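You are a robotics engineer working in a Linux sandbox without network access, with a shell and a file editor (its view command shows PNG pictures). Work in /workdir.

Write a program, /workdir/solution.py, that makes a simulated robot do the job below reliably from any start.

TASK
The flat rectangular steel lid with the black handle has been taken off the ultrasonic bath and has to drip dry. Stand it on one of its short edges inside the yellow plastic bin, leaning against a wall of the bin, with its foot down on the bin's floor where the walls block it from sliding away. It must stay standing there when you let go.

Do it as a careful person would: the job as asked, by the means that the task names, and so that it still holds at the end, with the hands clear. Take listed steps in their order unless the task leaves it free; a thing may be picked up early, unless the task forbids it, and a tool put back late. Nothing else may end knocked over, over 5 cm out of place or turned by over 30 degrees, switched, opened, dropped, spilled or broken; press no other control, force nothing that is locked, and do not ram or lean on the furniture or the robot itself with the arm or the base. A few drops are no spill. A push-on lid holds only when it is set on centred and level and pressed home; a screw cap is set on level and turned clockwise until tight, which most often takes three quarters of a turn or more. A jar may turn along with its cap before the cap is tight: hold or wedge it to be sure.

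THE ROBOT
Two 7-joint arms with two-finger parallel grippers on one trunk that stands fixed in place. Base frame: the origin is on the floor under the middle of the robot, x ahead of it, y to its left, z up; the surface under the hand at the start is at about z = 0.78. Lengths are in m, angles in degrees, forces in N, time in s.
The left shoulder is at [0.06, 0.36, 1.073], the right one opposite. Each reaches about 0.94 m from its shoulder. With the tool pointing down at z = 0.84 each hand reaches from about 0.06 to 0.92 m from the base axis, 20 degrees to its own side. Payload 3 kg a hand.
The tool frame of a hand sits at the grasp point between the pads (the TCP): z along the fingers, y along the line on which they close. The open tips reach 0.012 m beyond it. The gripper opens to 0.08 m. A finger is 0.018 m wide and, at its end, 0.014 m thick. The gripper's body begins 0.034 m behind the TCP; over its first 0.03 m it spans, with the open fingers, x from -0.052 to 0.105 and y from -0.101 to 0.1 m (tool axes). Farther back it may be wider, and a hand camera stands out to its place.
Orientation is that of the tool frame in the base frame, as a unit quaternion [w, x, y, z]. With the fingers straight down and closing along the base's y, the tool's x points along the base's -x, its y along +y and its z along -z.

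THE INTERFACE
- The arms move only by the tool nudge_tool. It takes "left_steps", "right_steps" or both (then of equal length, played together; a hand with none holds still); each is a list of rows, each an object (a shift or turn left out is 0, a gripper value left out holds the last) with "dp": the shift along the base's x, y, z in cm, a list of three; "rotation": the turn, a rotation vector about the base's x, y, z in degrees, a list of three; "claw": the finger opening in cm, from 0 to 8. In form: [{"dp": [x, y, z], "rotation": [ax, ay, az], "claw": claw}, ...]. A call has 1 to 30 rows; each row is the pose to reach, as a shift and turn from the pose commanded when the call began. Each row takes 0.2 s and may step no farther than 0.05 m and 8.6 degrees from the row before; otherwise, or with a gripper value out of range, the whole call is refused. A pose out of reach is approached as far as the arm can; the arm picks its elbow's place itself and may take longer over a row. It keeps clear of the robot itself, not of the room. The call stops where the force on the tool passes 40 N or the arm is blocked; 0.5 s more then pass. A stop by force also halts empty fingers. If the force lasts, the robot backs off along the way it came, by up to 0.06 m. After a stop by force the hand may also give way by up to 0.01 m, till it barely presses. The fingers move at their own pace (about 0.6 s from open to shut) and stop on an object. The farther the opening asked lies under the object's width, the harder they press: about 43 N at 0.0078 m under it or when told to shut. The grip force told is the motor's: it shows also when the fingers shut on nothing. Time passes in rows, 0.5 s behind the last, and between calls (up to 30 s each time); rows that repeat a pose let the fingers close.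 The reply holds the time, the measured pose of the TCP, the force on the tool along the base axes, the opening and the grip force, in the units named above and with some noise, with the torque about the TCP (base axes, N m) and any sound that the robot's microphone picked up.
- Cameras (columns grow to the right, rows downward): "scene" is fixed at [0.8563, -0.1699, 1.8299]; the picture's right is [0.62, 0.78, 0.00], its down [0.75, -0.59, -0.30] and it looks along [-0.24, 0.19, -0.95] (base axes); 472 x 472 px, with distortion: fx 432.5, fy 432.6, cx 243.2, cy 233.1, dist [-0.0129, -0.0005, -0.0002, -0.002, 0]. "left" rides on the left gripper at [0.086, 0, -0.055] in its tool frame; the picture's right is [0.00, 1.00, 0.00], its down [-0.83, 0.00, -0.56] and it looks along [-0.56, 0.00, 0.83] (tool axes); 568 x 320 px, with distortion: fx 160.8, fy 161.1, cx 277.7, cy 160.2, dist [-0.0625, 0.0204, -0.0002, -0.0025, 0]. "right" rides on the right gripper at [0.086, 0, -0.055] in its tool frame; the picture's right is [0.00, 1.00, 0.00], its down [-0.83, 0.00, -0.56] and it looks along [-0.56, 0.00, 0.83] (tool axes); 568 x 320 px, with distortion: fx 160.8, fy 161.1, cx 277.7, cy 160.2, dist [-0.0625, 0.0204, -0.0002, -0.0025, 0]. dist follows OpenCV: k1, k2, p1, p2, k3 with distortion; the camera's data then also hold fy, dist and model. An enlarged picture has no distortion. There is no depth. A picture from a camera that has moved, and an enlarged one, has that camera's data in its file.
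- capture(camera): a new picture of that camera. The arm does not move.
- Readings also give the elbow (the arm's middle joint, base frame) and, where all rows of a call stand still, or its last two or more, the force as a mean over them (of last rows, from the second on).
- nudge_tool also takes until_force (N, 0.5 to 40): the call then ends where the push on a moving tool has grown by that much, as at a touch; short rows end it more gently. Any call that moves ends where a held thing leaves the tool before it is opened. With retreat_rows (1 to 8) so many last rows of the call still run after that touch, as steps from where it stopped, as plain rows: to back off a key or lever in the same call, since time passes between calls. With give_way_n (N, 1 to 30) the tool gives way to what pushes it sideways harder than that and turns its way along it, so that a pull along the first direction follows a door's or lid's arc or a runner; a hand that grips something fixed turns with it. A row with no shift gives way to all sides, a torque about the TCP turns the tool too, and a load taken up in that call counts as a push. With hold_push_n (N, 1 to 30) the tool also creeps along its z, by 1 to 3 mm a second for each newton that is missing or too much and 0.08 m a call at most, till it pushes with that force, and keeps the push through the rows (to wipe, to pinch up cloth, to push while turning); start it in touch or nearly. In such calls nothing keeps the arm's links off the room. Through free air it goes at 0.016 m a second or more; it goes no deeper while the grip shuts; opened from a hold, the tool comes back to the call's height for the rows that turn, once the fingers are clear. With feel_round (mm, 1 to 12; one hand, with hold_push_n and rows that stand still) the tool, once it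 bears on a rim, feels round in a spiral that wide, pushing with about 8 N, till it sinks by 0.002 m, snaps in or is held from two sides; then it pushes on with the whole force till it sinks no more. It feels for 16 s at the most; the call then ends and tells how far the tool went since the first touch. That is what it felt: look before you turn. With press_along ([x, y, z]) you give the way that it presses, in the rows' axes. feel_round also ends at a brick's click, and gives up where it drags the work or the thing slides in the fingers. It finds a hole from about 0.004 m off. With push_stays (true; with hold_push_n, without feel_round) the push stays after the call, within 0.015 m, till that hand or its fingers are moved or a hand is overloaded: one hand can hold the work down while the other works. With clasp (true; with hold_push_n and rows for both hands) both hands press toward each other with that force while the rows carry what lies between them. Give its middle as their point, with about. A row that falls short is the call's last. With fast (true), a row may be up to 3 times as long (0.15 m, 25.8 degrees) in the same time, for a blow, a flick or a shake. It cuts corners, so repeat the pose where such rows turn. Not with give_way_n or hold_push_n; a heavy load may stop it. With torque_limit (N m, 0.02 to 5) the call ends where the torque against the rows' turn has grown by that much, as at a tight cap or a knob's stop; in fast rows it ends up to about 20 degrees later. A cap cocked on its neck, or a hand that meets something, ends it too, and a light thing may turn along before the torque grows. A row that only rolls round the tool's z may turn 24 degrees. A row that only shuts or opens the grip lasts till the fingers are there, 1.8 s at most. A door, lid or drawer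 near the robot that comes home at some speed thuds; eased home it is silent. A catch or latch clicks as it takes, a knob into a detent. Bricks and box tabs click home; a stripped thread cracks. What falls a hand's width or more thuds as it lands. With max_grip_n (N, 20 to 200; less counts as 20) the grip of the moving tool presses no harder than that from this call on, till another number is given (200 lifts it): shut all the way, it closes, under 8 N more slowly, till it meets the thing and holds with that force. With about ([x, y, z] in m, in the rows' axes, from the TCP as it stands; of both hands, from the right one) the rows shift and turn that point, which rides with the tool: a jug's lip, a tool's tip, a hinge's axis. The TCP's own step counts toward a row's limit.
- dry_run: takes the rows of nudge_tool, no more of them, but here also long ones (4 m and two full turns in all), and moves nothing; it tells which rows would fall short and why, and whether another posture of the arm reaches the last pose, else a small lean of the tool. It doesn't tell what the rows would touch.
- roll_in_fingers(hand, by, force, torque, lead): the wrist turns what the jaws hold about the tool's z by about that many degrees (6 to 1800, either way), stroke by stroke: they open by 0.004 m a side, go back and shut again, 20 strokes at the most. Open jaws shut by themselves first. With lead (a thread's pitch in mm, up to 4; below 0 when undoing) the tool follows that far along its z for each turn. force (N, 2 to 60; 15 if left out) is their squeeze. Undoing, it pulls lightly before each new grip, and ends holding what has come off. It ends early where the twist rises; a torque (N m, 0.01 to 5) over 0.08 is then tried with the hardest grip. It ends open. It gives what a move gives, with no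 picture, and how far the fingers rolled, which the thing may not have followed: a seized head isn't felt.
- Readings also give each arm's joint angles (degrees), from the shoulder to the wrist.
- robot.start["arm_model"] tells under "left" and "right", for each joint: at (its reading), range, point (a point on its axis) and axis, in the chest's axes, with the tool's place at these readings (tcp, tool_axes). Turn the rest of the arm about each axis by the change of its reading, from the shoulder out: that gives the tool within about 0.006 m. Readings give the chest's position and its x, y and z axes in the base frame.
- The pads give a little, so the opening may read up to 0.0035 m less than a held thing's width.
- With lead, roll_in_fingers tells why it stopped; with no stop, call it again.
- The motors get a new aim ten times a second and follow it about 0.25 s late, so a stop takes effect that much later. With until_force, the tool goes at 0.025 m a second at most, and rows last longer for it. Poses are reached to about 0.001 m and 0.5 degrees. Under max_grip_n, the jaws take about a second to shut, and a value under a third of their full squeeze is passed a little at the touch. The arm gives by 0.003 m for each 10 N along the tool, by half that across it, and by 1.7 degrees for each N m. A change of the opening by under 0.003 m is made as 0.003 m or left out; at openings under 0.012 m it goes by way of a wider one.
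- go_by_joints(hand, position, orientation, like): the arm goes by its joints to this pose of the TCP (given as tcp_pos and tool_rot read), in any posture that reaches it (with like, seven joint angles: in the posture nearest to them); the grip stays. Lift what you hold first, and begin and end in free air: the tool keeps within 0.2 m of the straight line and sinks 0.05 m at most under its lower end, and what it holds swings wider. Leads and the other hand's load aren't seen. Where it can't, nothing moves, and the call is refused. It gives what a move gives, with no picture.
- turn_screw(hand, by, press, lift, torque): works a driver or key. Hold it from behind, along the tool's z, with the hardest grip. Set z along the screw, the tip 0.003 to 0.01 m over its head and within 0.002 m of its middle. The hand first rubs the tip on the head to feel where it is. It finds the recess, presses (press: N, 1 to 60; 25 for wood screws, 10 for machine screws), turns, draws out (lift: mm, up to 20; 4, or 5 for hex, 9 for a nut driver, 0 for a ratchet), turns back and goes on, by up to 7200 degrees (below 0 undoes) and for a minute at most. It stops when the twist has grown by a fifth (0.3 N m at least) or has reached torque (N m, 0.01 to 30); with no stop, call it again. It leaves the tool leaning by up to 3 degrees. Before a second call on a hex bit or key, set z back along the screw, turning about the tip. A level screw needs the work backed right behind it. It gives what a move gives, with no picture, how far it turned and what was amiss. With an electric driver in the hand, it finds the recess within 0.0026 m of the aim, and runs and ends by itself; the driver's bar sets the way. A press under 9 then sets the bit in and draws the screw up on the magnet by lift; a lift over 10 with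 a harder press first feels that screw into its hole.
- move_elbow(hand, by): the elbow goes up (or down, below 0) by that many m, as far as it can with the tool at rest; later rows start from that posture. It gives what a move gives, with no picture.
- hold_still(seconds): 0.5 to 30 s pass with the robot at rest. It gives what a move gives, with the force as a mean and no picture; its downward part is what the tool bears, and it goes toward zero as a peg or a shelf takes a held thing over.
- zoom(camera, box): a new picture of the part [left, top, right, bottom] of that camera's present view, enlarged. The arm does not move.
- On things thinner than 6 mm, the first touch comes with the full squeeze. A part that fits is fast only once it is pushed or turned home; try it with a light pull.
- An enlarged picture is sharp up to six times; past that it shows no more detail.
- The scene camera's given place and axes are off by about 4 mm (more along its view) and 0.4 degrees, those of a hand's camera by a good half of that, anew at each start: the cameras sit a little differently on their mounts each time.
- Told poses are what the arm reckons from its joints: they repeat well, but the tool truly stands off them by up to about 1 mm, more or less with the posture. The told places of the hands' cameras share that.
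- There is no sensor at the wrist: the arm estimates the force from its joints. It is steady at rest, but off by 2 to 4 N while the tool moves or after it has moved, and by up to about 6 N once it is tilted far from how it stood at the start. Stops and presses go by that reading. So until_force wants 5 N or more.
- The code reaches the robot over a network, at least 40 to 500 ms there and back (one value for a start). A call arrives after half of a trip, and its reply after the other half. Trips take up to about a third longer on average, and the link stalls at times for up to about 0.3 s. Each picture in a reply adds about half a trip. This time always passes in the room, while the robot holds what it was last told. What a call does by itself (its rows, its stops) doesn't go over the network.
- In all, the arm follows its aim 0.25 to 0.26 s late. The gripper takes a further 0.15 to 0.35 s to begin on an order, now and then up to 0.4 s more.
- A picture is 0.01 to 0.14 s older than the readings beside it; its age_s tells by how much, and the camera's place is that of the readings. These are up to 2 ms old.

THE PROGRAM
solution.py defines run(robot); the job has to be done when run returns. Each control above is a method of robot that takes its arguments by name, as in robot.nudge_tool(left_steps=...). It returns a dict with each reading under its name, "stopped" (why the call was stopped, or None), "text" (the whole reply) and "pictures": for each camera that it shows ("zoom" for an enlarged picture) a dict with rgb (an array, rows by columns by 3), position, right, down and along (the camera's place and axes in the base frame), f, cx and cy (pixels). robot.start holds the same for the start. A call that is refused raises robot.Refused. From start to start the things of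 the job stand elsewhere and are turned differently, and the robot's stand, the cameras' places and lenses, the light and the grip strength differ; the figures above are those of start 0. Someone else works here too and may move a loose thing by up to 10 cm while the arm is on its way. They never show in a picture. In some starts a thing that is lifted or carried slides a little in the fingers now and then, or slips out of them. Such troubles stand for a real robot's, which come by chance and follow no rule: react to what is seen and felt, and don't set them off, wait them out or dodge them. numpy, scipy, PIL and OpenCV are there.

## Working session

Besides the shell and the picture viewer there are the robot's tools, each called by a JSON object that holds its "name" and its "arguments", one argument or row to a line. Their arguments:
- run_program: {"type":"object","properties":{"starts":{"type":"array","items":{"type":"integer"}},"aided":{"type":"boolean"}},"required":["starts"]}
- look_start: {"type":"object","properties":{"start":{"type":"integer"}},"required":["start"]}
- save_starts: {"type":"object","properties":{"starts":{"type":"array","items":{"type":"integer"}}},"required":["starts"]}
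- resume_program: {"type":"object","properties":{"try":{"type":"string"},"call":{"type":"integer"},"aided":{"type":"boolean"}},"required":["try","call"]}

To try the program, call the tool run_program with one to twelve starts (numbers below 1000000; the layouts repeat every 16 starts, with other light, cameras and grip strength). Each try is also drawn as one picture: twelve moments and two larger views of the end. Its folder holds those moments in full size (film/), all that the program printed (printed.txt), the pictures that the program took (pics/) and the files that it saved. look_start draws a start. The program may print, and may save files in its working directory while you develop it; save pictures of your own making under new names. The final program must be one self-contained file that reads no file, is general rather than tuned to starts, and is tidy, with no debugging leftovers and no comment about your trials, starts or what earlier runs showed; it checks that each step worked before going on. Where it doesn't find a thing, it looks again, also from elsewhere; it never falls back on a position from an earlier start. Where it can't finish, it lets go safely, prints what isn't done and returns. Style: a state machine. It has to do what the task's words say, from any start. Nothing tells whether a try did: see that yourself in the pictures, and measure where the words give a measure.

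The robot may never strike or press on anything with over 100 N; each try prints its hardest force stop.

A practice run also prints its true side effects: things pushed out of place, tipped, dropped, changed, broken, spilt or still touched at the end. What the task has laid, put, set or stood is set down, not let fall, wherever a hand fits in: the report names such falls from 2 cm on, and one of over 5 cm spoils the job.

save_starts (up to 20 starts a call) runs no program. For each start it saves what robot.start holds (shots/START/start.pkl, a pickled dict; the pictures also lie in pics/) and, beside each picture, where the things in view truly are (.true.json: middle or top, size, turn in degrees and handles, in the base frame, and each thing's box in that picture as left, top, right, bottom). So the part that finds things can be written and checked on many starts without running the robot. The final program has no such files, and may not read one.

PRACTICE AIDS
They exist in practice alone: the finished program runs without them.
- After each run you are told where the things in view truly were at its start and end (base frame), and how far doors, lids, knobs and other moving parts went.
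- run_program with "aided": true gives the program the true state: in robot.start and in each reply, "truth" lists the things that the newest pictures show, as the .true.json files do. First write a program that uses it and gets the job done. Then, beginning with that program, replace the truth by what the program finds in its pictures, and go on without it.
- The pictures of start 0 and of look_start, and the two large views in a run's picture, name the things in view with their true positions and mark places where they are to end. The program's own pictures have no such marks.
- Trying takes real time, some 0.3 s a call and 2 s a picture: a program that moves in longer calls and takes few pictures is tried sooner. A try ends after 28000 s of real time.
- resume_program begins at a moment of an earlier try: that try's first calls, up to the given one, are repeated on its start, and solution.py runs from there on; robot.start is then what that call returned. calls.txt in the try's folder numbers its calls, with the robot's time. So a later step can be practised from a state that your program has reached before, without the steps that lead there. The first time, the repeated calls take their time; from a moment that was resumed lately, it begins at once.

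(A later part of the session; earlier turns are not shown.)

```bash
cd /workdir; cat src/g_job.py
```

```text
# ---------------------------------------------------------------- the job

# Shifts of the hands from their places of rest, to look from elsewhere.
LOOKOUTS = ({}, {"left": shift(0.08, -0.10, -0.05), "right": shift(0.08, 0.16, -0.03)},
            {"left": shift(0.02, 0.06, 0.03), "right": shift(-0.08, -0.17, 0.03)})
EASING_OPENINGS = (0.010, 0.014, 0.019, 0.028)
FINGER_GAP = 0.005             # m; a lid that is nearer than this to an open finger may be leaning on it
LIKELY, SURE_HOLD, SURE_BIN, SURE_LID = 0.42, 0.50, 0.55, 0.62     # scores of a fit
PLAUSIBLE, CONVINCING = 0.50, 0.68                                 # the lid's score times its plainness
MOST_RETRIES = 2               # with the lid in a hand, before it is laid back
MOST_SEATINGS = 4              # in the bin, for each shifts it a little
MOST_BIN_SHIFT = 0.028         # m, by all seatings before the last
MOST_SETBACKS = 14             # in all

BOX = np.array(list(product((-1, 1), repeat=3)))


def round_lid(lid):
    return apply(lid, BOX * (LID_HALF + 0.02))


def round_bin(bin_pose):
    return apply(bin_pose, BOX * np.append(BIN_RIM_HALF + 0.015, BIN_HEIGHT / 2) + BIN_HEIGHT / 2 * Z)


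def lies_flat(lid):
    return lid[2, 3] < BENCH_Z + 0.008


def leans_in_bin(lid, bin_pose):
    """Does the lid lean, however low, with a short edge on the bin's floor?"""
    foot = apply(inverse(bin_pose) @ lid, LID_POINTS[:3] if slope(lid) > 0 else LID_POINTS[-3:])
    return (abs(slope(lid)) > 35 and np.all(np.abs(foot[:, 2] - BIN_FLOOR) < 0.014)
            and np.all(np.abs(foot[:, :2]) < BIN_INSIDE + 0.01))


def stands_in_bin(lid, bin_pose):
    return leans_in_bin(lid, bin_pose) and abs(slope(lid)) > 62


class Job:
    """The state machine.  Each state does one step, checks it, and returns the next state or None."""

    def __init__(self, robot):
        self.hands = Hands(robot)
        self.eyes = Eyes(robot, self.hands)
        self.bin = self.lid = self.bench = self.plan = None
        self.lay_down = None                   # where the lid last lay flat on the bench
        self.holder = self.hold = None         # the hand that has the lid, and its tool in the lid's frame
        self.seatings = []                     # where the bin stood before each
        self.setbacks = self.retries = 0

    # States

    def survey(self):
        """Find the bin and the lid, from elsewhere if need be."""
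        for lookout in LOOKOUTS:
            self.all_home()
            for hand, step in lookout.items():
                self.hands.drive(hand, step @ self.hands.tool(hand), FREE)
            if self.find_both():
                break
        else:
            raise Trouble("the bin and the lid are not both in sight")
        self.all_home()
        return self.finish if self.seatings and stands_in_bin(self.lid, self.bin) else self.choose

    def choose(self):
        """Choose the hands' parts, their grips and the place where the lid changes hands."""
        may_go_on = self.setbacks <= MOST_SETBACKS and self.may_seat()
        self.plan = self.planner().whole_job(self.lid) if may_go_on else None
        if self.plan is None:
            if leans_in_bin(self.lid, self.bin):
                return self.finish
            return self.fetch if may_go_on else self.give_up
        self.lid, self.retries = self.plan.lid, 0
        return self.grasp

    def fetch(self):
        """Pull a lid that lies too far for a grip nearer, with the fingertips on its plate."""
        drag = self.planner().dragging(self.lid) if lies_flat(self.lid) else None
        if drag is None:
            raise Trouble("the arms cannot get the lid from where it lies")
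        self.hands.fingers(drag.hand, 0.0)
        self.hands.swing(drag.hand, drag.first @ STAND_OFF)
        self.measure_lying_lid()
        self.hands.drive(drag.hand, drag.first, CAREFUL, until_force=TOUCH)
        self.hands.press(drag.hand)
        pull = shift(*(drag.last - drag.first)[:3, 3])
        self.hands.drive(drag.hand, pull @ self.hands.tool(drag.hand), GENTLE, **PRESS_DOWN)
        self.hands.withdraw(drag.hand)
        self.setbacks += 1
        return self.survey

    def grasp(self):
        """Take the lid by its handle, looking on the way whether it is still there."""
        hand, grip = self.plan.giver, self.plan.grip
        self.hands.fingers(hand, HANDLE_OPENING)
        self.hands.swing(hand, self.lid @ grip @ STAND_OFF)
        self.eyes.calibrate(self.measure_lying_lid())
        self.hands.move(hand, self.lid @ grip @ STAND_OFF, CAREFUL)
        self.hands.drive(hand, self.lid @ grip, CAREFUL, until_force=TOUCH)
        self.measure_lying_lid()
        if not self.hands.is_at(hand, self.lid @ grip, 0.009, 8):
            raise Trouble("the handle is not between the fingers")
        self.take(hand, grip)
        return self.lift

    def lift(self):
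        self.bear(lifted(self.lid, self.bin), CAREFUL)
        self.bear(self.plan.meeting, LOADED)
        return self.hand_over

    def hand_over(self):
        self.pass_to(OTHER[self.plan.giver], self.plan.pinch, PLATE_OPENING)
        return self.carry

    def carry(self):
        """Find the bin once more, bring the lid over it, and send the free hand to where its camera sees both."""
        views = [self.eyes.whole(camera) for camera in CAMERAS]
        if not self.find_bin(views, self.held_lid()):
            raise Trouble("the bin is not in sight")
        corner = self.planner().best_corner(self.holder, self.hold)
        if corner is None:
            return self.put_back
        self.bear(across_corner(self.bin, corner, OVER_BIN), LOADED)
        viewpoint = self.planner().viewpoint(self.holder, self.hold, corner)
        if viewpoint is not None:
            self.hands.swing(OTHER[self.holder], viewpoint)
        return self.lower

    def lower(self):
        """Bring the foot down into the bin, clear of its walls."""
        for stance in (OVER_BIN, LOW_IN_BIN):
            self.measure_over_bin()
            self.bring_to(stance, CAREFUL)
        return self.seat

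    def seat(self):
        """Bring the foot against both walls, and follow the bin as it yields."""
        self.measure_over_bin()
        self.seatings.append(self.bin)
        self.bring_to(SEATED, GENTLE)
        self.measure_over_bin()
        self.bring_to(reseated(self.held_lid(), self.bin), GENTLE)
        return self.set_down

    def set_down(self):
        """Feel for the bin's floor."""
        goal = shift(z=-SEATED.height - 0.014) @ self.hands.tool(self.holder)
        in_the_air = self.hands.upward_force(self.holder)
        self.hands.drive(self.holder, goal, FEELING, until_force=TOUCH)
        touched = self.hands.readings["stopped"] or self.hands.upward_force(self.holder) > in_the_air + TOUCH / 2
        self.measure_over_bin()
        if not (touched and stands_in_bin(self.held_lid(), self.bin)):
            raise Trouble("the lid's foot is not on the bin's floor")
        return self.loosen

    def loosen(self):
        """Open the fingers little by little, and see whether the lid settles on the wall or tips on to a finger."""
        self.lid = self.held_lid()
        for opening in (*EASING_OPENINGS, PLATE_OPENING):
            self.hands.fingers(self.holder, opening)
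        self.hands.wait(1)
        fit = fit_standing_lid(self.eyes.close_ups(round_lid(self.lid)), [self.lid], self.bin)
        if score(fit) < SURE_LID:
            return self.release
        self.lid = fit.pose
        off_middle = abs((inverse(self.lid) @ self.hands.tool(self.holder))[2, 3])
        tipping = PLATE_OPENING / 2 - off_middle - LID_HALF[2] < FINGER_GAP
        return self.take_up if tipping and self.may_seat() else self.release

    def take_up(self):
        """Pinch the tipping lid again and draw it off the floor and the walls."""
        print("The lid does not rest on the wall; it is seated again.")
        for opening in reversed(EASING_OPENINGS[1:]):
            self.hands.fingers(self.holder, opening)
        self.take(self.holder, self.hold)
        self.bear(shift(z=SEATED.height) @ self.held_lid(), GENTLE)
        self.measure_over_bin()
        self.bring_to(LOW_IN_BIN, GENTLE)
        return self.seat

    def release(self):
        self.hands.go_home(OTHER[self.holder])
        self.leave()
        return self.check

    def check(self):
        """See that the lid stands by itself."""
        self.hands.wait(2)
        views = self.eyes.close_ups(np.concatenate([round_lid(self.lid), round_bin(self.bin)]))
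        lid, bin_fit = fit_standing_lid(views, [self.lid], self.bin), fit_bin(views, self.bin, self.lid)
        self.lid = lid.pose
        stands = score(lid) > SURE_LID and score(bin_fit) > SURE_BIN and stands_in_bin(lid.pose, bin_fit.pose)
        return self.finish if stands else self.survey

    def finish(self):
        print(f"Done: the lid leans in the bin, {90 - abs(slope(self.lid)):.0f} degrees from upright.")

    def recover(self):
        """Clear the empty hands away, then go on from where the lid now is."""
        self.hands.wait(1)
        if self.holder and not self.hands.holds(self.holder):
            self.holder = None
        for hand in HANDS:
            if hand != self.holder:
                if self.hands.readings[f"{hand}_width"] < HANDLE_OPENING / 2:
                    self.hands.fingers(hand, HANDLE_OPENING)
                self.hands.withdraw(hand)
        if self.holder is None:
            return self.give_up if self.setbacks > MOST_SETBACKS else self.survey
        self.bear(raised(self.held_lid()), CAREFUL)
        self.bear(self.plan.meeting, LOADED)
        self.retries += 1
        if self.retries > MOST_RETRIES or self.setbacks > MOST_SETBACKS:
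            return self.put_back
        return self.hand_over if self.holder == self.plan.giver else self.carry

    def put_back(self):
        """Lay the lid flat on the bench again, to start afresh."""
        if self.holder != self.plan.giver:
            self.pass_to(self.plan.giver, self.plan.grip, HANDLE_OPENING)
        spots = np.array([self.lay_down, self.lay_down @ END_FOR_END])
        ways = self.planner().travel(self.holder, self.hands.joints()[self.holder], [spots @ self.hold])
        spot = spots[ways.cost.argmin()]
        self.bear(raised(spot), LOADED)
        self.put_down()
        self.setbacks += 1
        return self.survey

    def give_up(self):
        if self.holder:
            self.put_down()
        print("Not done: the lid does not stand in the bin.")

    def after(self, state, trouble):
        """The state that follows on a trouble."""
        print(f"Setback in {state.__name__}: {trouble}")
        self.setbacks += 3 if state in (self.survey, self.fetch) else 1
        if state == self.give_up:
            return print("Not done: the lid does not stand in the bin.")
        return self.give_up if self.setbacks > MOST_SETBACKS + 2 else self.recover

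    # Looking

    def planner(self):
        return Planner(self.hands.arms, self.hands.joints(), self.bin, self.bench)

    def held_lid(self):
        return self.hands.tool(self.holder) @ inverse(self.hold)

    def may_seat(self):
        return (len(self.seatings) < MOST_SEATINGS
                and all(apart(before, self.bin)[0] < MOST_BIN_SHIFT for before in self.seatings))

    def find_bin(self, views, lid=None, least=SURE_BIN):
        for guess in bin_guesses(views, self.bin):
            fit = fit_bin_either_way(views, guess, lid)
            if score(fit) > least:
                self.bin = fit.pose
                return True
        return False

    def find_lid(self, views):
        """Look closely at each place where the lid may be, and take the most convincing one."""
        best, lid = PLAUSIBLE, None
        for guess in lid_guesses(views, self.bin):
            rough = fit_lying_lid(views, guess, self.bin)
            if score(rough) * plainness(views, rough.pose, self.bin) > LIKELY:
                close_ups = self.eyes.close_ups(round_lid(rough.pose))
                fit = fit_lying_lid(close_ups, rough.pose, self.bin)
                belief = score(fit) * plainness(close_ups, fit.pose, self.bin)
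                if score(fit) > SURE_LID and belief > best:
                    best, lid = belief, fit.pose
            if best > CONVINCING:
                break
        self.lid = lid
        return lid is not None

    def find_both(self):
        views = [self.eyes.whole(camera) for camera in CAMERAS]
        if not (self.find_bin(views, least=LIKELY) and self.find_lid(views) and self.find_bin(views, self.lid)):
            return False
        self.bench = Bench(views[0], self.bin, self.lid)
        if self.lay_down is None or lies_flat(self.lid):
            self.lay_down = laid_flat(self.lid)
        return True

    def measure_lying_lid(self):
        fit = fit_lying_lid(self.eyes.close_ups(round_lid(self.lid)), self.lid, self.bin)
        if score(fit) < SURE_LID:
            raise Trouble("the lid is no longer where it lay")
        self.lid = fit.pose
        return fit

    def measure_hold(self, views):
        tool = self.hands.tool(self.holder)
        fit = fit_held_lid(views, tool, self.hold, self.bin)
        if score(fit) < SURE_HOLD:
            raise Trouble("the lid is not seen in the fingers")
        self.hold = inverse(fit.pose) @ tool

    def measure_over_bin(self):
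        views = self.eyes.close_ups(np.concatenate([round_lid(self.held_lid()), round_bin(self.bin)]))
        self.measure_hold(views)
        fit = fit_bin_either_way(views, self.bin, self.held_lid())
        if score(fit) < SURE_BIN:
            raise Trouble("the bin is no longer where it stood")
        self.bin = fit.pose

    # Handling

    def all_home(self):
        for hand in HANDS:
            self.hands.go_home(hand)

    def take(self, hand, hold):
        self.hands.fingers(hand, 0.0)
        if not self.hands.holds(hand):
            raise Trouble(f"the {hand} hand did not get hold of the lid")
        self.holder, self.hold = hand, hold

    def bear(self, lid, pace, **options):
        """Move the held lid to a pose."""
        self.hands.move(self.holder, lid @ self.hold, pace, load=apply(inverse(self.hold), LID_POINTS), **options)
        if not self.hands.holds(self.holder):
            raise Trouble("the lid has slipped out")

    def bring_to(self, stance, pace):
        """Move the held lid to a stance across the corner of the bin that it faces."""
        self.bear(across_corner(self.bin, corner_faced(self.held_lid(), self.bin), stance), pace, until_force=TOUCH)

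    def pass_to(self, hand, hold, opening):
        """The free hand takes the lid; only then the other lets go and leaves."""
        giver = self.holder
        self.hands.fingers(hand, opening)
        self.measure_hold(self.eyes.close_ups(round_lid(self.held_lid())))
        self.hands.swing(hand, self.held_lid() @ hold @ STAND_OFF)
        self.measure_hold(self.eyes.close_ups(round_lid(self.held_lid())))
        self.hands.move(hand, self.held_lid() @ hold @ STAND_OFF, CAREFUL)
        self.hands.move(hand, self.held_lid() @ hold, CAREFUL, until_force=TOUCH)
        self.take(hand, hold)
        self.hands.fingers(giver, HANDLE_OPENING)
        self.hands.withdraw(giver)
        if not self.hands.holds(hand):
            raise Trouble("the lid has slipped out")

    def put_down(self):
        """Lower the held lid till it touches, and leave it there."""
        height = apply(self.held_lid(), LID_POINTS)[:, 2].min() - BENCH_Z
        goal = shift(z=-height - 0.002) @ self.hands.tool(self.holder)
        self.hands.drive(self.holder, goal, CAREFUL, until_force=TOUCH)
        self.hands.fingers(self.holder, HANDLE_OPENING)
        self.leave()

    def leave(self):
        hand, self.holder = self.holder, None
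        self.hands.withdraw(hand)


def run(robot):
    job = Job(robot)
    state = job.survey
    while state:
        try:
            state = state()
        except (Trouble, robot.Refused) as trouble:
            state = job.after(state, trouble)
```

{"name": "run_program", "arguments": {
  "starts": [2112,2113,2114,2115,2116,2117,2118,2119,2120,2121,2122,2123]
}}

```text
start 2112: the program ran to its end; ended at 87 s after 78 calls; force stops 0; side effects: none; picture: runs/054_start2112/film.png
truly, at the start (base frame, m): bath lid middle [0.763, 0.251, 0.796], turned -154.0 degrees; parts bin middle [0.744, -0.153, 0.842], turned 51.0 degrees; valve spring middle [0.722, -0.35, 0.805], turned -90.0 degrees; valve spring middle [0.722, -0.392, 0.805], turned -50.0 degrees; tester probe middle [1.027, 0.28, 1.089], slid to 0.0 (shut 0.0, open 0.11); engine valve middle [0.78, -0.35, 0.835], turned -90.0 degrees; valve spring middle [0.722, -0.434, 0.805], turned -10.0 degrees; engine valve middle [0.78, -0.392, 0.835], turned -90.0 degrees; lab beaker middle [0.78, 0.47, 0.827], turned -90.0 degrees; engine valve middle [0.78, -0.434, 0.835], turned -90.0 degrees; valve spring middle [0.722, -0.476, 0.805], turned 30.0 degrees
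truly, at the end (base frame, m): bath lid middle [0.705, -0.12, 0.915], turned -82.0 degrees; parts bin middle [0.738, -0.143, 0.842], turned 52.0 degrees; valve spring middle [0.722, -0.35, 0.805], turned -90.0 degrees; valve spring middle [0.722, -0.392, 0.805], turned -50.0 degrees; valve spring middle [0.722, -0.434, 0.805], turned -10.0 degrees
truly, parts that move: tester probe slides from 0 (shut) to 110 (open) mm: 0 at the start, 0 to 0 on the way, 0 at the end; measure button slides from 0 (shut) to 4 (open) mm: -0 at the start, -0 to -0 on the way, -0 at the end; air valve lever turns from 0 (shut) to 90 (open) degrees: 0 at the start, 0 to 0 on the way, 0 at the end; rinse water lever turns from 0 (shut) to 80 (open) degrees: 0 at the start, 0 to 0 on the way, 0 at the end; blow-off hood turns from 0 (shut) to 105 (open) degrees: -0 at the start, -0 to -0 on the way, -0 at the end; air pressure selector turns from -45 (shut) to 45 (open) degrees: 45 at the start, 45 to 45 on the way, 45 at the end
Done: the lid leans in the bin, 11 degrees from upright.

start 2113: the program ran to its end; ended at 260 s after 184 calls; force stops 0; side effects: none; picture: runs/054_start2113/film.png
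truly, at the start (base frame, m): bath lid middle [0.829, 0.206, 0.796], turned 113.0 degrees; parts bin middle [0.854, -0.134, 0.842], turned 45.0 degrees
truly, at the end (base frame, m): bath lid middle [0.819, -0.102, 0.915], turned 92.0 degrees; parts bin middle [0.85, -0.129, 0.842], turned 46.0 degrees; valve spring middle [0.722, -0.416, 0.805], turned -90.0 degrees
truly, parts that move: air valve lever turns from 0 (shut) to 90 (open) degrees: 0 at the start, 0 to 0 on the way, 0 at the end; tester probe slides from 0 (shut) to 110 (open) mm: 0 at the start, 0 to 0 on the way, 0 at the end; air pressure selector turns from -45 (shut) to 45 (open) degrees: 45 at the start, 45 to 45 on the way, 45 at the end; measure button slides from 0 (shut) to 4 (open) mm: -0 at the start, -0 to -0 on the way, -0 at the end; blow-off hood turns from 0 (shut) to 105 (open) degrees: -0 at the start, -0 to -0 on the way, -0 at the end; blow-off stop button slides from 0 (shut) to 4 (open) mm: -0 at the start, -0 to -0 on the way, -0 at the end; blow-off start button slides from 0 (shut) to 4 (open) mm: -0 at the start, -0 to -0 on the way, -0 at the end
Setback in lift: the left hand did not arrive: stopped in row 6 (left hand): the held thing left the tool; the commanded pose is now the measured one
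Setback in lift: the left hand did not arrive: stopped in row 8 (left hand): the held thing left the tool; the commanded pose is now the measured one
Done: the lid leans in the bin, 11 degrees from upright.

start 2114: the program ran to its end; ended at 108 s after 78 calls; force stops 0; side effects: none; picture: runs/054_start2114/film.png
truly, at the start (base frame, m): bath lid middle [0.895, 0.192, 0.796], turned -6.0 degrees; parts bin middle [0.854, -0.095, 0.842], turned 76.0 degrees; valve spring middle [0.67, -0.33, 0.805], turned -90.0 degrees; valve spring middle [0.67, -0.372, 0.805], turned -50.0 degrees; engine valve middle [0.728, -0.33, 0.835], turned -90.0 degrees; engine valve middle [0.728, -0.372, 0.835], turned -90.0 degrees; valve spring middle [0.67, -0.414, 0.805], turned -10.0 degrees; engine valve middle [0.728, -0.414, 0.835], turned -90.0 degrees; valve spring middle [0.67, -0.456, 0.805], turned 30.0 degrees; long steel tray middle [0.698, -0.43, 0.791], turned -90.0 degrees; engine valve middle [0.728, -0.456, 0.835], turned -90.0 degrees
truly, at the end (base frame, m): bath lid middle [0.9, -0.108, 0.915], turned -57.0 degrees; parts bin middle [0.863, -0.105, 0.842], turned 79.0 degrees; valve spring middle [0.67, -0.33, 0.805], turned -90.0 degrees; valve spring middle [0.67, -0.372, 0.805], turned -50.0 degrees; valve spring middle [0.67, -0.414, 0.805], turned -10.0 degrees; engine valve middle [0.728, -0.33, 0.835], turned -90.0 degrees; engine valve middle [0.728, -0.372, 0.835], turned -90.0 degrees; valve spring middle [0.67, -0.456, 0.805], turned 30.0 degrees; engine valve middle [0.728, -0.414, 0.835], turned -90.0 degrees
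truly, parts that move: air valve lever turns from 0 (shut) to 90 (open) degrees: 0 at the start, 0 to 0 on the way, 0 at the end; tester probe slides from 0 (shut) to 110 (open) mm: 0 at the start, 0 to 0 on the way, 0 at the end; air pressure selector turns from -45 (shut) to 45 (open) degrees: 45 at the start, 45 to 45 on the way, 45 at the end; measure button slides from 0 (shut) to 4 (open) mm: -0 at the start, -0 to -0 on the way, -0 at the end; blow-off hood turns from 0 (shut) to 105 (open) degrees: -0 at the start, -0 to -0 on the way, -0 at the end; blow-off stop button slides from 0 (shut) to 4 (open) mm: -0 at the start, -0 to -0 on the way, -0 at the end; blow-off start button slides from 0 (shut) to 4 (open) mm: -0 at the start, -0 to -0 on the way, -0 at the end
Done: the lid leans in the bin, 11 degrees from upright.

start 2115: the program ran to its end; ended at 112 s after 101 calls; force stops 0; side effects: none; picture: runs/054_start2115/film.png
truly, at the start (base frame, m): bath lid middle [0.741, 0.333, 0.796], turned -6.0 degrees; parts bin middle [0.82, -0.016, 0.842], turned 140.0 degrees; valve spring middle [0.722, -0.22, 0.805], turned -90.0 degrees; valve spring middle [0.722, -0.262, 0.805], turned -50.0 degrees; engine valve middle [0.78, -0.22, 0.835], turned -90.0 degrees; valve spring middle [0.722, -0.304, 0.805], turned -10.0 degrees; engine valve middle [0.78, -0.262, 0.835], turned -90.0 degrees
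truly, at the end (base frame, m): bath lid middle [0.853, 0.021, 0.915], turned -88.0 degrees; parts bin middle [0.824, -0.003, 0.842], turned 136.0 degrees; valve spring middle [0.722, -0.262, 0.805], turned -50.0 degrees; valve spring middle [0.722, -0.304, 0.805], turned -10.0 degrees; valve spring middle [0.722, -0.22, 0.805], turned -90.0 degrees; valve spring middle [0.722, -0.346, 0.805], turned 30.0 degrees
truly, parts that move: measure button slides from 0 (shut) to 4 (open) mm: -0 at the start, -0 to -0 on the way, -0 at the end; tester probe slides from 0 (shut) to 110 (open) mm: 0 at the start, 0 to 0 on the way, 0 at the end; air valve lever turns from 0 (shut) to 90 (open) degrees: 0 at the start, 0 to 0 on the way, 0 at the end; air pressure selector turns from -45 (shut) to 45 (open) degrees: 45 at the start, 45 to 45 on the way, 45 at the end; blow-off hood turns from 0 (shut) to 105 (open) degrees: -0 at the start, -0 to -0 on the way, -0 at the end; blow-off stop button slides from 0 (shut) to 4 (open) mm: -0 at the start, -0 to -0 on the way, -0 at the end
Setback in lift: the left hand did not arrive: stopped in row 7 (left hand): the held thing left the tool; the commanded pose is now the measured one
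Done: the lid leans in the bin, 13 degrees from upright.

start 2116: the program ran to its end; ended at 135 s after 98 calls; force stops 0; side effects: none; picture: runs/054_start2116/film.png
truly, at the start (base frame, m): bath lid middle [0.742, 0.259, 0.796], turned -96.0 degrees; parts bin middle [0.808, -0.105, 0.842], turned -111.0 degrees; tester probe middle [1.027, 0.38, 1.089], slid to 0.0 (shut 0.0, open 0.11); lab beaker middle [0.78, 0.57, 0.827], turned -90.0 degrees
truly, at the end (base frame, m): bath lid middle [0.858, -0.121, 0.916], turned -159.0 degrees; parts bin middle [0.82, -0.103, 0.842], turned -113.0 degrees; valve spring middle [0.722, -0.282, 0.805], turned -90.0 degrees; valve spring middle [0.722, -0.324, 0.805], turned -50.0 degrees; valve spring middle [0.722, -0.366, 0.805], turned -10.0 degrees; valve spring middle [0.722, -0.408, 0.805], turned 30.0 degrees
truly, parts that move: tester probe slides from 0 (shut) to 110 (open) mm: 0 at the start, 0 to 0 on the way, 0 at the end; air valve lever turns from 0 (shut) to 90 (open) degrees: 0 at the start, 0 to 0 on the way, 0 at the end; rinse water lever turns from 0 (shut) to 80 (open) degrees: 0 at the start, 0 to 0 on the way, 0 at the end; measure button slides from 0 (shut) to 4 (open) mm: -0 at the start, -0 to -0 on the way, -0 at the end; blow-off hood turns from 0 (shut) to 105 (open) degrees: -0 at the start, -0 to -0 on the way, -0 at the end; air pressure selector turns from -45 (shut) to 45 (open) degrees: 45 at the start, 45 to 45 on the way, 45 at the end; blow-off stop button slides from 0 (shut) to 4 (open) mm: -0 at the start, -0 to -0 on the way, -0 at the end; blow-off start button slides from 0 (shut) to 4 (open) mm: -0 at the start, -0 to -0 on the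 way, -0 at the end
Setback in grasp: the lid is no longer where it lay
Done: the lid leans in the bin, 11 degrees from upright.

start 2117: the program ran to its end; ended at 179 s after 122 calls; force stops 0; side effects: none; picture: runs/054_start2117/film.png
truly, at the start (base frame, m): bath lid middle [0.766, 0.263, 0.796], turned -26.0 degrees; parts bin middle [0.865, -0.022, 0.842], turned 106.0 degrees; valve spring middle [0.722, -0.279, 0.805], turned -90.0 degrees; valve spring middle [0.722, -0.321, 0.805], turned -50.0 degrees; engine valve middle [0.78, -0.279, 0.835], turned -90.0 degrees; engine valve middle [0.78, -0.321, 0.835], turned -90.0 degrees; valve spring middle [0.722, -0.363, 0.805], turned -10.0 degrees; engine valve middle [0.78, -0.363, 0.835], turned -90.0 degrees; valve spring middle [0.722, -0.405, 0.805], turned 30.0 degrees
truly, at the end (base frame, m): bath lid middle [0.891, -0.015, 0.882], turned -84.0 degrees; parts bin middle [0.873, 0.006, 0.842], turned 96.0 degrees; valve spring middle [0.722, -0.279, 0.805], turned -90.0 degrees; valve spring middle [0.722, -0.321, 0.805], turned -50.0 degrees; valve spring middle [0.722, -0.363, 0.805], turned -10.0 degrees; valve spring middle [0.722, -0.405, 0.805], turned 30.0 degrees
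truly, parts that move: measure button slides from 0 (shut) to 4 (open) mm: -0 at the start, -0 to -0 on the way, -0 at the end; tester probe slides from 0 (shut) to 110 (open) mm: 0 at the start, 0 to 0 on the way, 0 at the end; rinse water lever turns from 0 (shut) to 80 (open) degrees: 0 at the start, 0 to 0 on the way, 0 at the end; air valve lever turns from 0 (shut) to 90 (open) degrees: 0 at the start, 0 to 0 on the way, 0 at the end; blow-off hood turns from 0 (shut) to 105 (open) degrees: -0 at the start, -0 to -0 on the way, -0 at the end; air pressure selector turns from -45 (shut) to 45 (open) degrees: 45 at the start, 45 to 45 on the way, 45 at the end
The lid does not rest on the wall; it is seated again.
Setback in seat: the right hand did not arrive: out of reach
Setback in recover: the right hand did not arrive: out of reach
Setback in recover: the right hand did not arrive: out of reach
Setback in recover: the right hand did not arrive: out of reach
Setback in recover: the right hand did not arrive: out of reach
Setback in recover: the right hand did not arrive: out of reach
Setback in recover: the right hand did not arrive: out of reach
Setback in recover: the right hand did not arrive: out of reach
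Setback in recover: the right hand did not arrive: out of reach
Setback in recover: the right hand did not arrive: out of reach
Setback in recover: the right hand did not arrive: out of reach
Setback in recover: the right hand did not arrive: out of reach
Setback in recover: the right hand did not arrive: out of reach
Setback in recover: the right hand did not arrive: out of reach
Setback in recover: the right hand did not arrive: out of reach
Setback in recover: the right hand did not arrive: out of reach
Setback in recover: the right hand did not arrive: out of reach
Not done: the lid does not stand in the bin.

start 2118: the program ran to its end; ended at 164 s after 123 calls; force stops 0; side effects: none; picture: runs/054_start2118/film.png
truly, at the start (base frame, m): bath lid middle [0.707, 0.297, 0.796], turned -3.0 degrees; parts bin middle [0.732, 0.05, 0.842], turned 107.0 degrees; valve spring middle [0.672, -0.227, 0.805], turned -90.0 degrees; valve spring middle [0.672, -0.269, 0.805], turned -50.0 degrees; engine valve middle [0.73, -0.227, 0.835], turned -90.0 degrees; engine valve middle [0.73, -0.269, 0.835], turned -90.0 degrees; valve spring middle [0.672, -0.311, 0.805], turned -10.0 degrees; engine valve middle [0.73, -0.311, 0.835], turned -90.0 degrees; valve spring middle [0.672, -0.353, 0.805], turned 30.0 degrees
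truly, at the end (base frame, m): bath lid middle [0.792, 0.06, 0.915], turned -130.0 degrees; parts bin middle [0.755, 0.061, 0.842], turned 94.0 degrees; valve spring middle [0.672, -0.269, 0.805], turned -50.0 degrees; valve spring middle [0.672, -0.311, 0.805], turned -10.0 degrees; valve spring middle [0.672, -0.227, 0.805], turned -90.0 degrees; valve spring middle [0.672, -0.353, 0.805], turned 30.0 degrees; engine valve middle [0.73, -0.269, 0.835], turned -90.0 degrees; engine valve middle [0.73, -0.311, 0.835], turned -90.0 degrees; engine valve middle [0.73, -0.227, 0.835], turned -90.0 degrees; engine valve middle [0.73, -0.353, 0.835], turned -90.0 degrees; long steel tray middle [0.7, -0.327, 0.791], turned -90.0 degrees
truly, parts that move: measure button slides from 0 (shut) to 4 (open) mm: -0 at the start, -0 to -0 on the way, -0 at the end; tester probe slides from 0 (shut) to 110 (open) mm: 0 at the start, 0 to 0 on the way, 0 at the end; air valve lever turns from 0 (shut) to 90 (open) degrees: 0 at the start, 0 to 0 on the way, 0 at the end; rinse water lever turns from 0 (shut) to 80 (open) degrees: 0 at the start, 0 to 0 on the way, 0 at the end; blow-off hood turns from 0 (shut) to 105 (open) degrees: -0 at the start, -0 to -0 on the way, -0 at the end; air pressure selector turns from -45 (shut) to 45 (open) degrees: 45 at the start, 45 to 45 on the way, 45 at the end
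Setback in grasp: the lid is no longer where it lay
The lid does not rest on the wall; it is seated again.
Done: the lid leans in the bin, 13 degrees from upright.

start 2119: the program ran to its end; ended at 107 s after 77 calls; force stops 0; side effects: none; picture: runs/054_start2119/film.png
truly, at the start (base frame, m): bath lid middle [0.874, 0.094, 0.796], turned 10.0 degrees; parts bin middle [0.802, -0.139, 0.842], turned 92.0 degrees; valve spring middle [0.684, -0.38, 0.805], turned -90.0 degrees; valve spring middle [0.684, -0.422, 0.805], turned -50.0 degrees; engine valve middle [0.742, -0.38, 0.835], turned -90.0 degrees; valve spring middle [0.684, -0.464, 0.805], turned -10.0 degrees; engine valve middle [0.742, -0.422, 0.835], turned -90.0 degrees; valve spring middle [0.684, -0.506, 0.805], turned 30.0 degrees; engine valve middle [0.742, -0.464, 0.835], turned -90.0 degrees; long steel tray middle [0.712, -0.48, 0.791], turned -90.0 degrees
truly, at the end (base frame, m): bath lid middle [0.85, -0.135, 0.915], turned 44.0 degrees; parts bin middle [0.81, -0.131, 0.842], turned 89.0 degrees; valve spring middle [0.684, -0.38, 0.805], turned -90.0 degrees; valve spring middle [0.684, -0.422, 0.805], turned -50.0 degrees; engine valve middle [0.742, -0.38, 0.835], turned -90.0 degrees; valve spring middle [0.684, -0.464, 0.805], turned -10.0 degrees
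truly, parts that move: measure button slides from 0 (shut) to 4 (open) mm: -0 at the start, -0 to -0 on the way, -0 at the end; air valve lever turns from 0 (shut) to 90 (open) degrees: 0 at the start, 0 to 0 on the way, 0 at the end; air pressure selector turns from -45 (shut) to 45 (open) degrees: 45 at the start, 45 to 45 on the way, 45 at the end; tester probe slides from 0 (shut) to 110 (open) mm: 0 at the start, 0 to 0 on the way, 0 at the end; blow-off hood turns from 0 (shut) to 105 (open) degrees: -0 at the start, -0 to -0 on the way, -0 at the end; blow-off stop button slides from 0 (shut) to 4 (open) mm: -0 at the start, -0 to -0 on the way, -0 at the end; blow-off start button slides from 0 (shut) to 4 (open) mm: -0 at the start, -0 to -0 on the way, -0 at the end
Done: the lid leans in the bin, 12 degrees from upright.

start 2120: the program ran to its end; ended at 110 s after 78 calls; force stops 0; side effects: none; picture: runs/054_start2120/film.png
truly, at the start (base frame, m): bath lid middle [0.723, 0.248, 0.796], turned -68.0 degrees; parts bin middle [0.825, -0.113, 0.842], turned -10.0 degrees; valve spring middle [0.722, -0.286, 0.805], turned -90.0 degrees
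truly, at the end (base frame, m): bath lid middle [0.817, -0.158, 0.915], turned 124.0 degrees; parts bin middle [0.828, -0.121, 0.842], turned -12.0 degrees; valve spring middle [0.722, -0.286, 0.805], turned -90.0 degrees; valve spring middle [0.722, -0.328, 0.805], turned -50.0 degrees; valve spring middle [0.722, -0.37, 0.805], turned -10.0 degrees; valve spring middle [0.722, -0.412, 0.805], turned 30.0 degrees
truly, parts that move: measure button slides from 0 (shut) to 4 (open) mm: -0 at the start, -0 to -0 on the way, -0 at the end; tester probe slides from 0 (shut) to 110 (open) mm: 0 at the start, 0 to 0 on the way, 0 at the end; air valve lever turns from 0 (shut) to 90 (open) degrees: 0 at the start, 0 to 0 on the way, 0 at the end; blow-off hood turns from 0 (shut) to 105 (open) degrees: -0 at the start, -0 to -0 on the way, -0 at the end; air pressure selector turns from -45 (shut) to 45 (open) degrees: 45 at the start, 45 to 45 on the way, 45 at the end; blow-off stop button slides from 0 (shut) to 4 (open) mm: -0 at the start, -0 to -0 on the way, -0 at the end
Done: the lid leans in the bin, 13 degrees from upright.

start 2121: the program ran to its end; ended at 90 s after 78 calls; force stops 0; side effects: none; picture: runs/054_start2121/film.png
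truly, at the start (base frame, m): bath lid middle [0.677, 0.088, 0.796], turned -4.0 degrees; parts bin middle [0.755, -0.162, 0.842], turned 170.0 degrees; tester probe middle [0.977, 0.33, 1.089], slid to 0.0 (shut 0.0, open 0.11)
truly, at the end (base frame, m): bath lid middle [0.766, -0.111, 0.916], turned -141.0 degrees; parts bin middle [0.763, -0.153, 0.842], turned 173.0 degrees; valve spring middle [0.672, -0.349, 0.805], turned -90.0 degrees; valve spring middle [0.672, -0.391, 0.805], turned -50.0 degrees; valve spring middle [0.672, -0.433, 0.805], turned -10.0 degrees; engine valve middle [0.73, -0.349, 0.835], turned -90.0 degrees; engine valve middle [0.73, -0.391, 0.835], turned -90.0 degrees; valve spring middle [0.672, -0.475, 0.805], turned 30.0 degrees; engine valve middle [0.73, -0.433, 0.835], turned -90.0 degrees
truly, parts that move: tester probe slides from 0 (shut) to 110 (open) mm: 0 at the start, 0 to 0 on the way, 0 at the end; air pressure selector turns from -45 (shut) to 45 (open) degrees: 45 at the start, 45 to 45 on the way, 45 at the end; air valve lever turns from 0 (shut) to 90 (open) degrees: 0 at the start, 0 to 0 on the way, 0 at the end; measure button slides from 0 (shut) to 4 (open) mm: -0 at the start, -0 to -0 on the way, -0 at the end; blow-off hood turns from 0 (shut) to 105 (open) degrees: -0 at the start, -0 to -0 on the way, -0 at the end; blow-off start button slides from 0 (shut) to 4 (open) mm: -0 at the start, -0 to -0 on the way, -0 at the end
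Done: the lid leans in the bin, 9 degrees from upright.

start 2122: the program ran to its end; ended at 112 s after 93 calls; force stops 0; side effects: none; picture: runs/054_start2122/film.png
truly, at the start (base frame, m): bath lid middle [0.881, 0.151, 0.796], turned -53.0 degrees; parts bin middle [0.775, -0.167, 0.842], turned 175.0 degrees; valve spring middle [0.772, -0.391, 0.805], turned -90.0 degrees; valve spring middle [0.772, -0.433, 0.805], turned -50.0 degrees; engine valve middle [0.83, -0.391, 0.835], turned -90.0 degrees
truly, at the end (base frame, m): bath lid middle [0.778, -0.115, 0.916], turned -138.0 degrees; parts bin middle [0.777, -0.157, 0.842], turned 176.0 degrees
truly, parts that move: measure button slides from 0 (shut) to 4 (open) mm: -0 at the start, -0 to -0 on the way, -0 at the end; air valve lever turns from 0 (shut) to 90 (open) degrees: 0 at the start, 0 to 0 on the way, 0 at the end; tester probe slides from 0 (shut) to 110 (open) mm: 0 at the start, 0 to 0 on the way, 0 at the end; air pressure selector turns from -45 (shut) to 45 (open) degrees: 45 at the start, 45 to 45 on the way, 45 at the end; blow-off hood turns from 0 (shut) to 105 (open) degrees: -0 at the start, -0 to -0 on the way, -0 at the end; blow-off stop button slides from 0 (shut) to 4 (open) mm: -0 at the start, -0 to -0 on the way, -0 at the end
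Setback in grasp: the lid is no longer where it lay
Done: the lid leans in the bin, 11 degrees from upright.

start 2123: the program ran to its end; ended at 176 s after 121 calls; force stops 0; side effects: none; picture: runs/054_start2123/film.png
truly, at the start (base frame, m): bath lid middle [0.803, 0.274, 0.796], turned -60.0 degrees; parts bin middle [0.924, -0.033, 0.842], turned -132.0 degrees; valve spring middle [0.772, -0.279, 0.805], turned -90.0 degrees; engine valve middle [0.83, -0.279, 0.835], turned -90.0 degrees; valve spring middle [0.772, -0.321, 0.805], turned -50.0 degrees; engine valve middle [0.83, -0.321, 0.835], turned -90.0 degrees; valve spring middle [0.772, -0.363, 0.805], turned -10.0 degrees; engine valve middle [0.83, -0.363, 0.835], turned -90.0 degrees
truly, at the end (base frame, m): bath lid middle [0.881, 0.0, 0.915], turned -84.0 degrees; parts bin middle [0.914, -0.025, 0.842], turned -130.0 degrees
truly, parts that move: measure button slides from 0 (shut) to 4 (open) mm: -0 at the start, -0 to -0 on the way, -0 at the end; tester probe slides from 0 (shut) to 110 (open) mm: 0 at the start, 0 to 0 on the way, 0 at the end; air valve lever turns from 0 (shut) to 90 (open) degrees: 0 at the start, 0 to 0 on the way, 0 at the end; blow-off hood turns from 0 (shut) to 105 (open) degrees: -0 at the start, -0 to -0 on the way, -0 at the end; air pressure selector turns from -45 (shut) to 45 (open) degrees: 45 at the start, 45 to 45 on the way, 45 at the end
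Setback in grasp: the lid is no longer where it lay
Setback in lift: the left hand did not arrive: stopped in row 6 (left hand): the held thing left the tool; the commanded pose is now the measured one
Done: the lid leans in the bin, 11 degrees from upright.
```

View /workdir/runs/054_start2117/film.png

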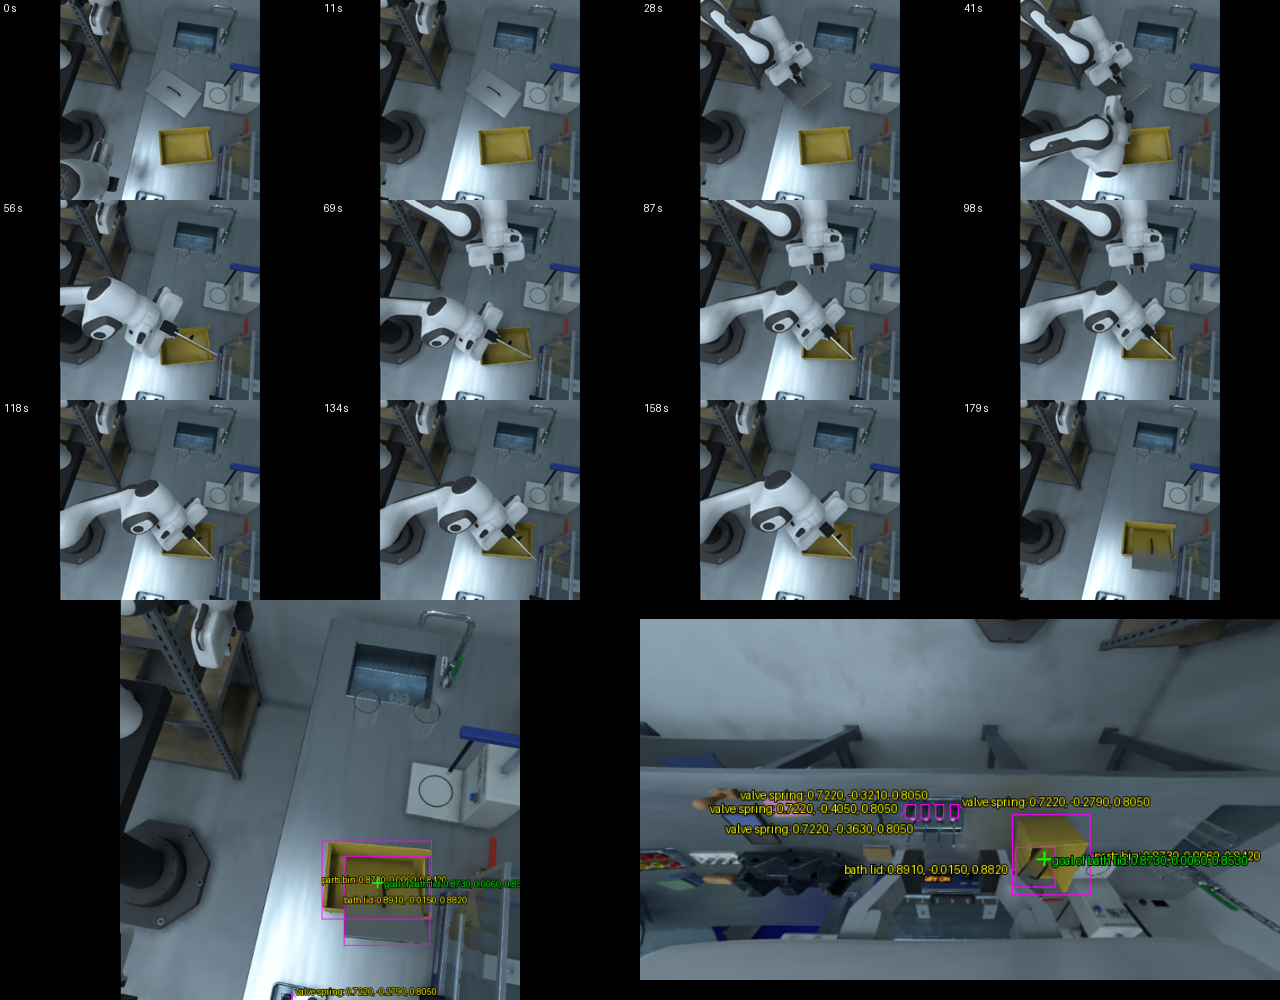

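```bash
cd /workdir; ls runs/054_start2117; cut -c1-220 runs/054_start2117/calls.txt | tail -75
```

```text
calls.txt
film
film.png
pics
printed.txt
solution.py
48 62.9 s capture
49 69.4 s nudge_tool
50 69.6 s zoom
51 70.1 s zoom
52 70.5 s capture
53 74.1 s nudge_tool
54 74.3 s zoom
55 74.8 s zoom
56 75.1 s capture
57 78.0 s nudge_tool
58 80.9 s nudge_tool
59 81.2 s zoom
60 81.6 s zoom
61 82.1 s capture
62 84.1 s nudge_tool
63 85.5 s nudge_tool
64 87.0 s nudge_tool
65 88.7 s nudge_tool
66 90.2 s nudge_tool
67 92.0 s hold_still
68 92.3 s zoom
69 92.7 s zoom
70 93.1 s capture
71 95.3 s nudge_tool
72 96.8 s nudge_tool
73 98.2 s nudge_tool
74 99.8 s nudge_tool
75 101.2 s nudge_tool
76 101.5 s zoom
77 101.9 s zoom
78 102.3 s capture
79 105.5 s nudge_tool
80 105.8 s zoom
81 106.3 s zoom
82 106.7 s capture
83 110.3 s nudge_tool
84 112.1 s hold_still
85 114.0 s nudge_tool
86 116.7 s go_by_joints
87 118.3 s nudge_tool
88 120.1 s hold_still
89 121.3 s nudge_tool
90 123.0 s hold_still
91 124.3 s nudge_tool
92 126.1 s hold_still
93 128.0 s nudge_tool
94 129.8 s hold_still
95 131.8 s nudge_tool
96 133.5 s hold_still
97 134.7 s nudge_tool
98 136.5 s hold_still
99 137.7 s nudge_tool
100 139.4 s hold_still
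101 140.7 s nudge_tool
102 142.4 s hold_still
103 143.7 s nudge_tool
104 145.4 s hold_still
105 146.6 s nudge_tool
106 148.3 s hold_still
107 149.5 s nudge_tool
108 151.2 s hold_still
109 152.5 s nudge_tool
110 154.2 s hold_still
111 155.7 s nudge_tool
112 157.5 s hold_still
113 158.7 s nudge_tool
114 160.5 s hold_still
115 161.7 s nudge_tool
116 163.5 s hold_still
117 164.7 s nudge_tool
118 170.3 s nudge_tool
119 172.7 s nudge_tool
120 174.6 s nudge_tool
121 176.0 s nudge_tool
122 178.8 s go_by_joints
```

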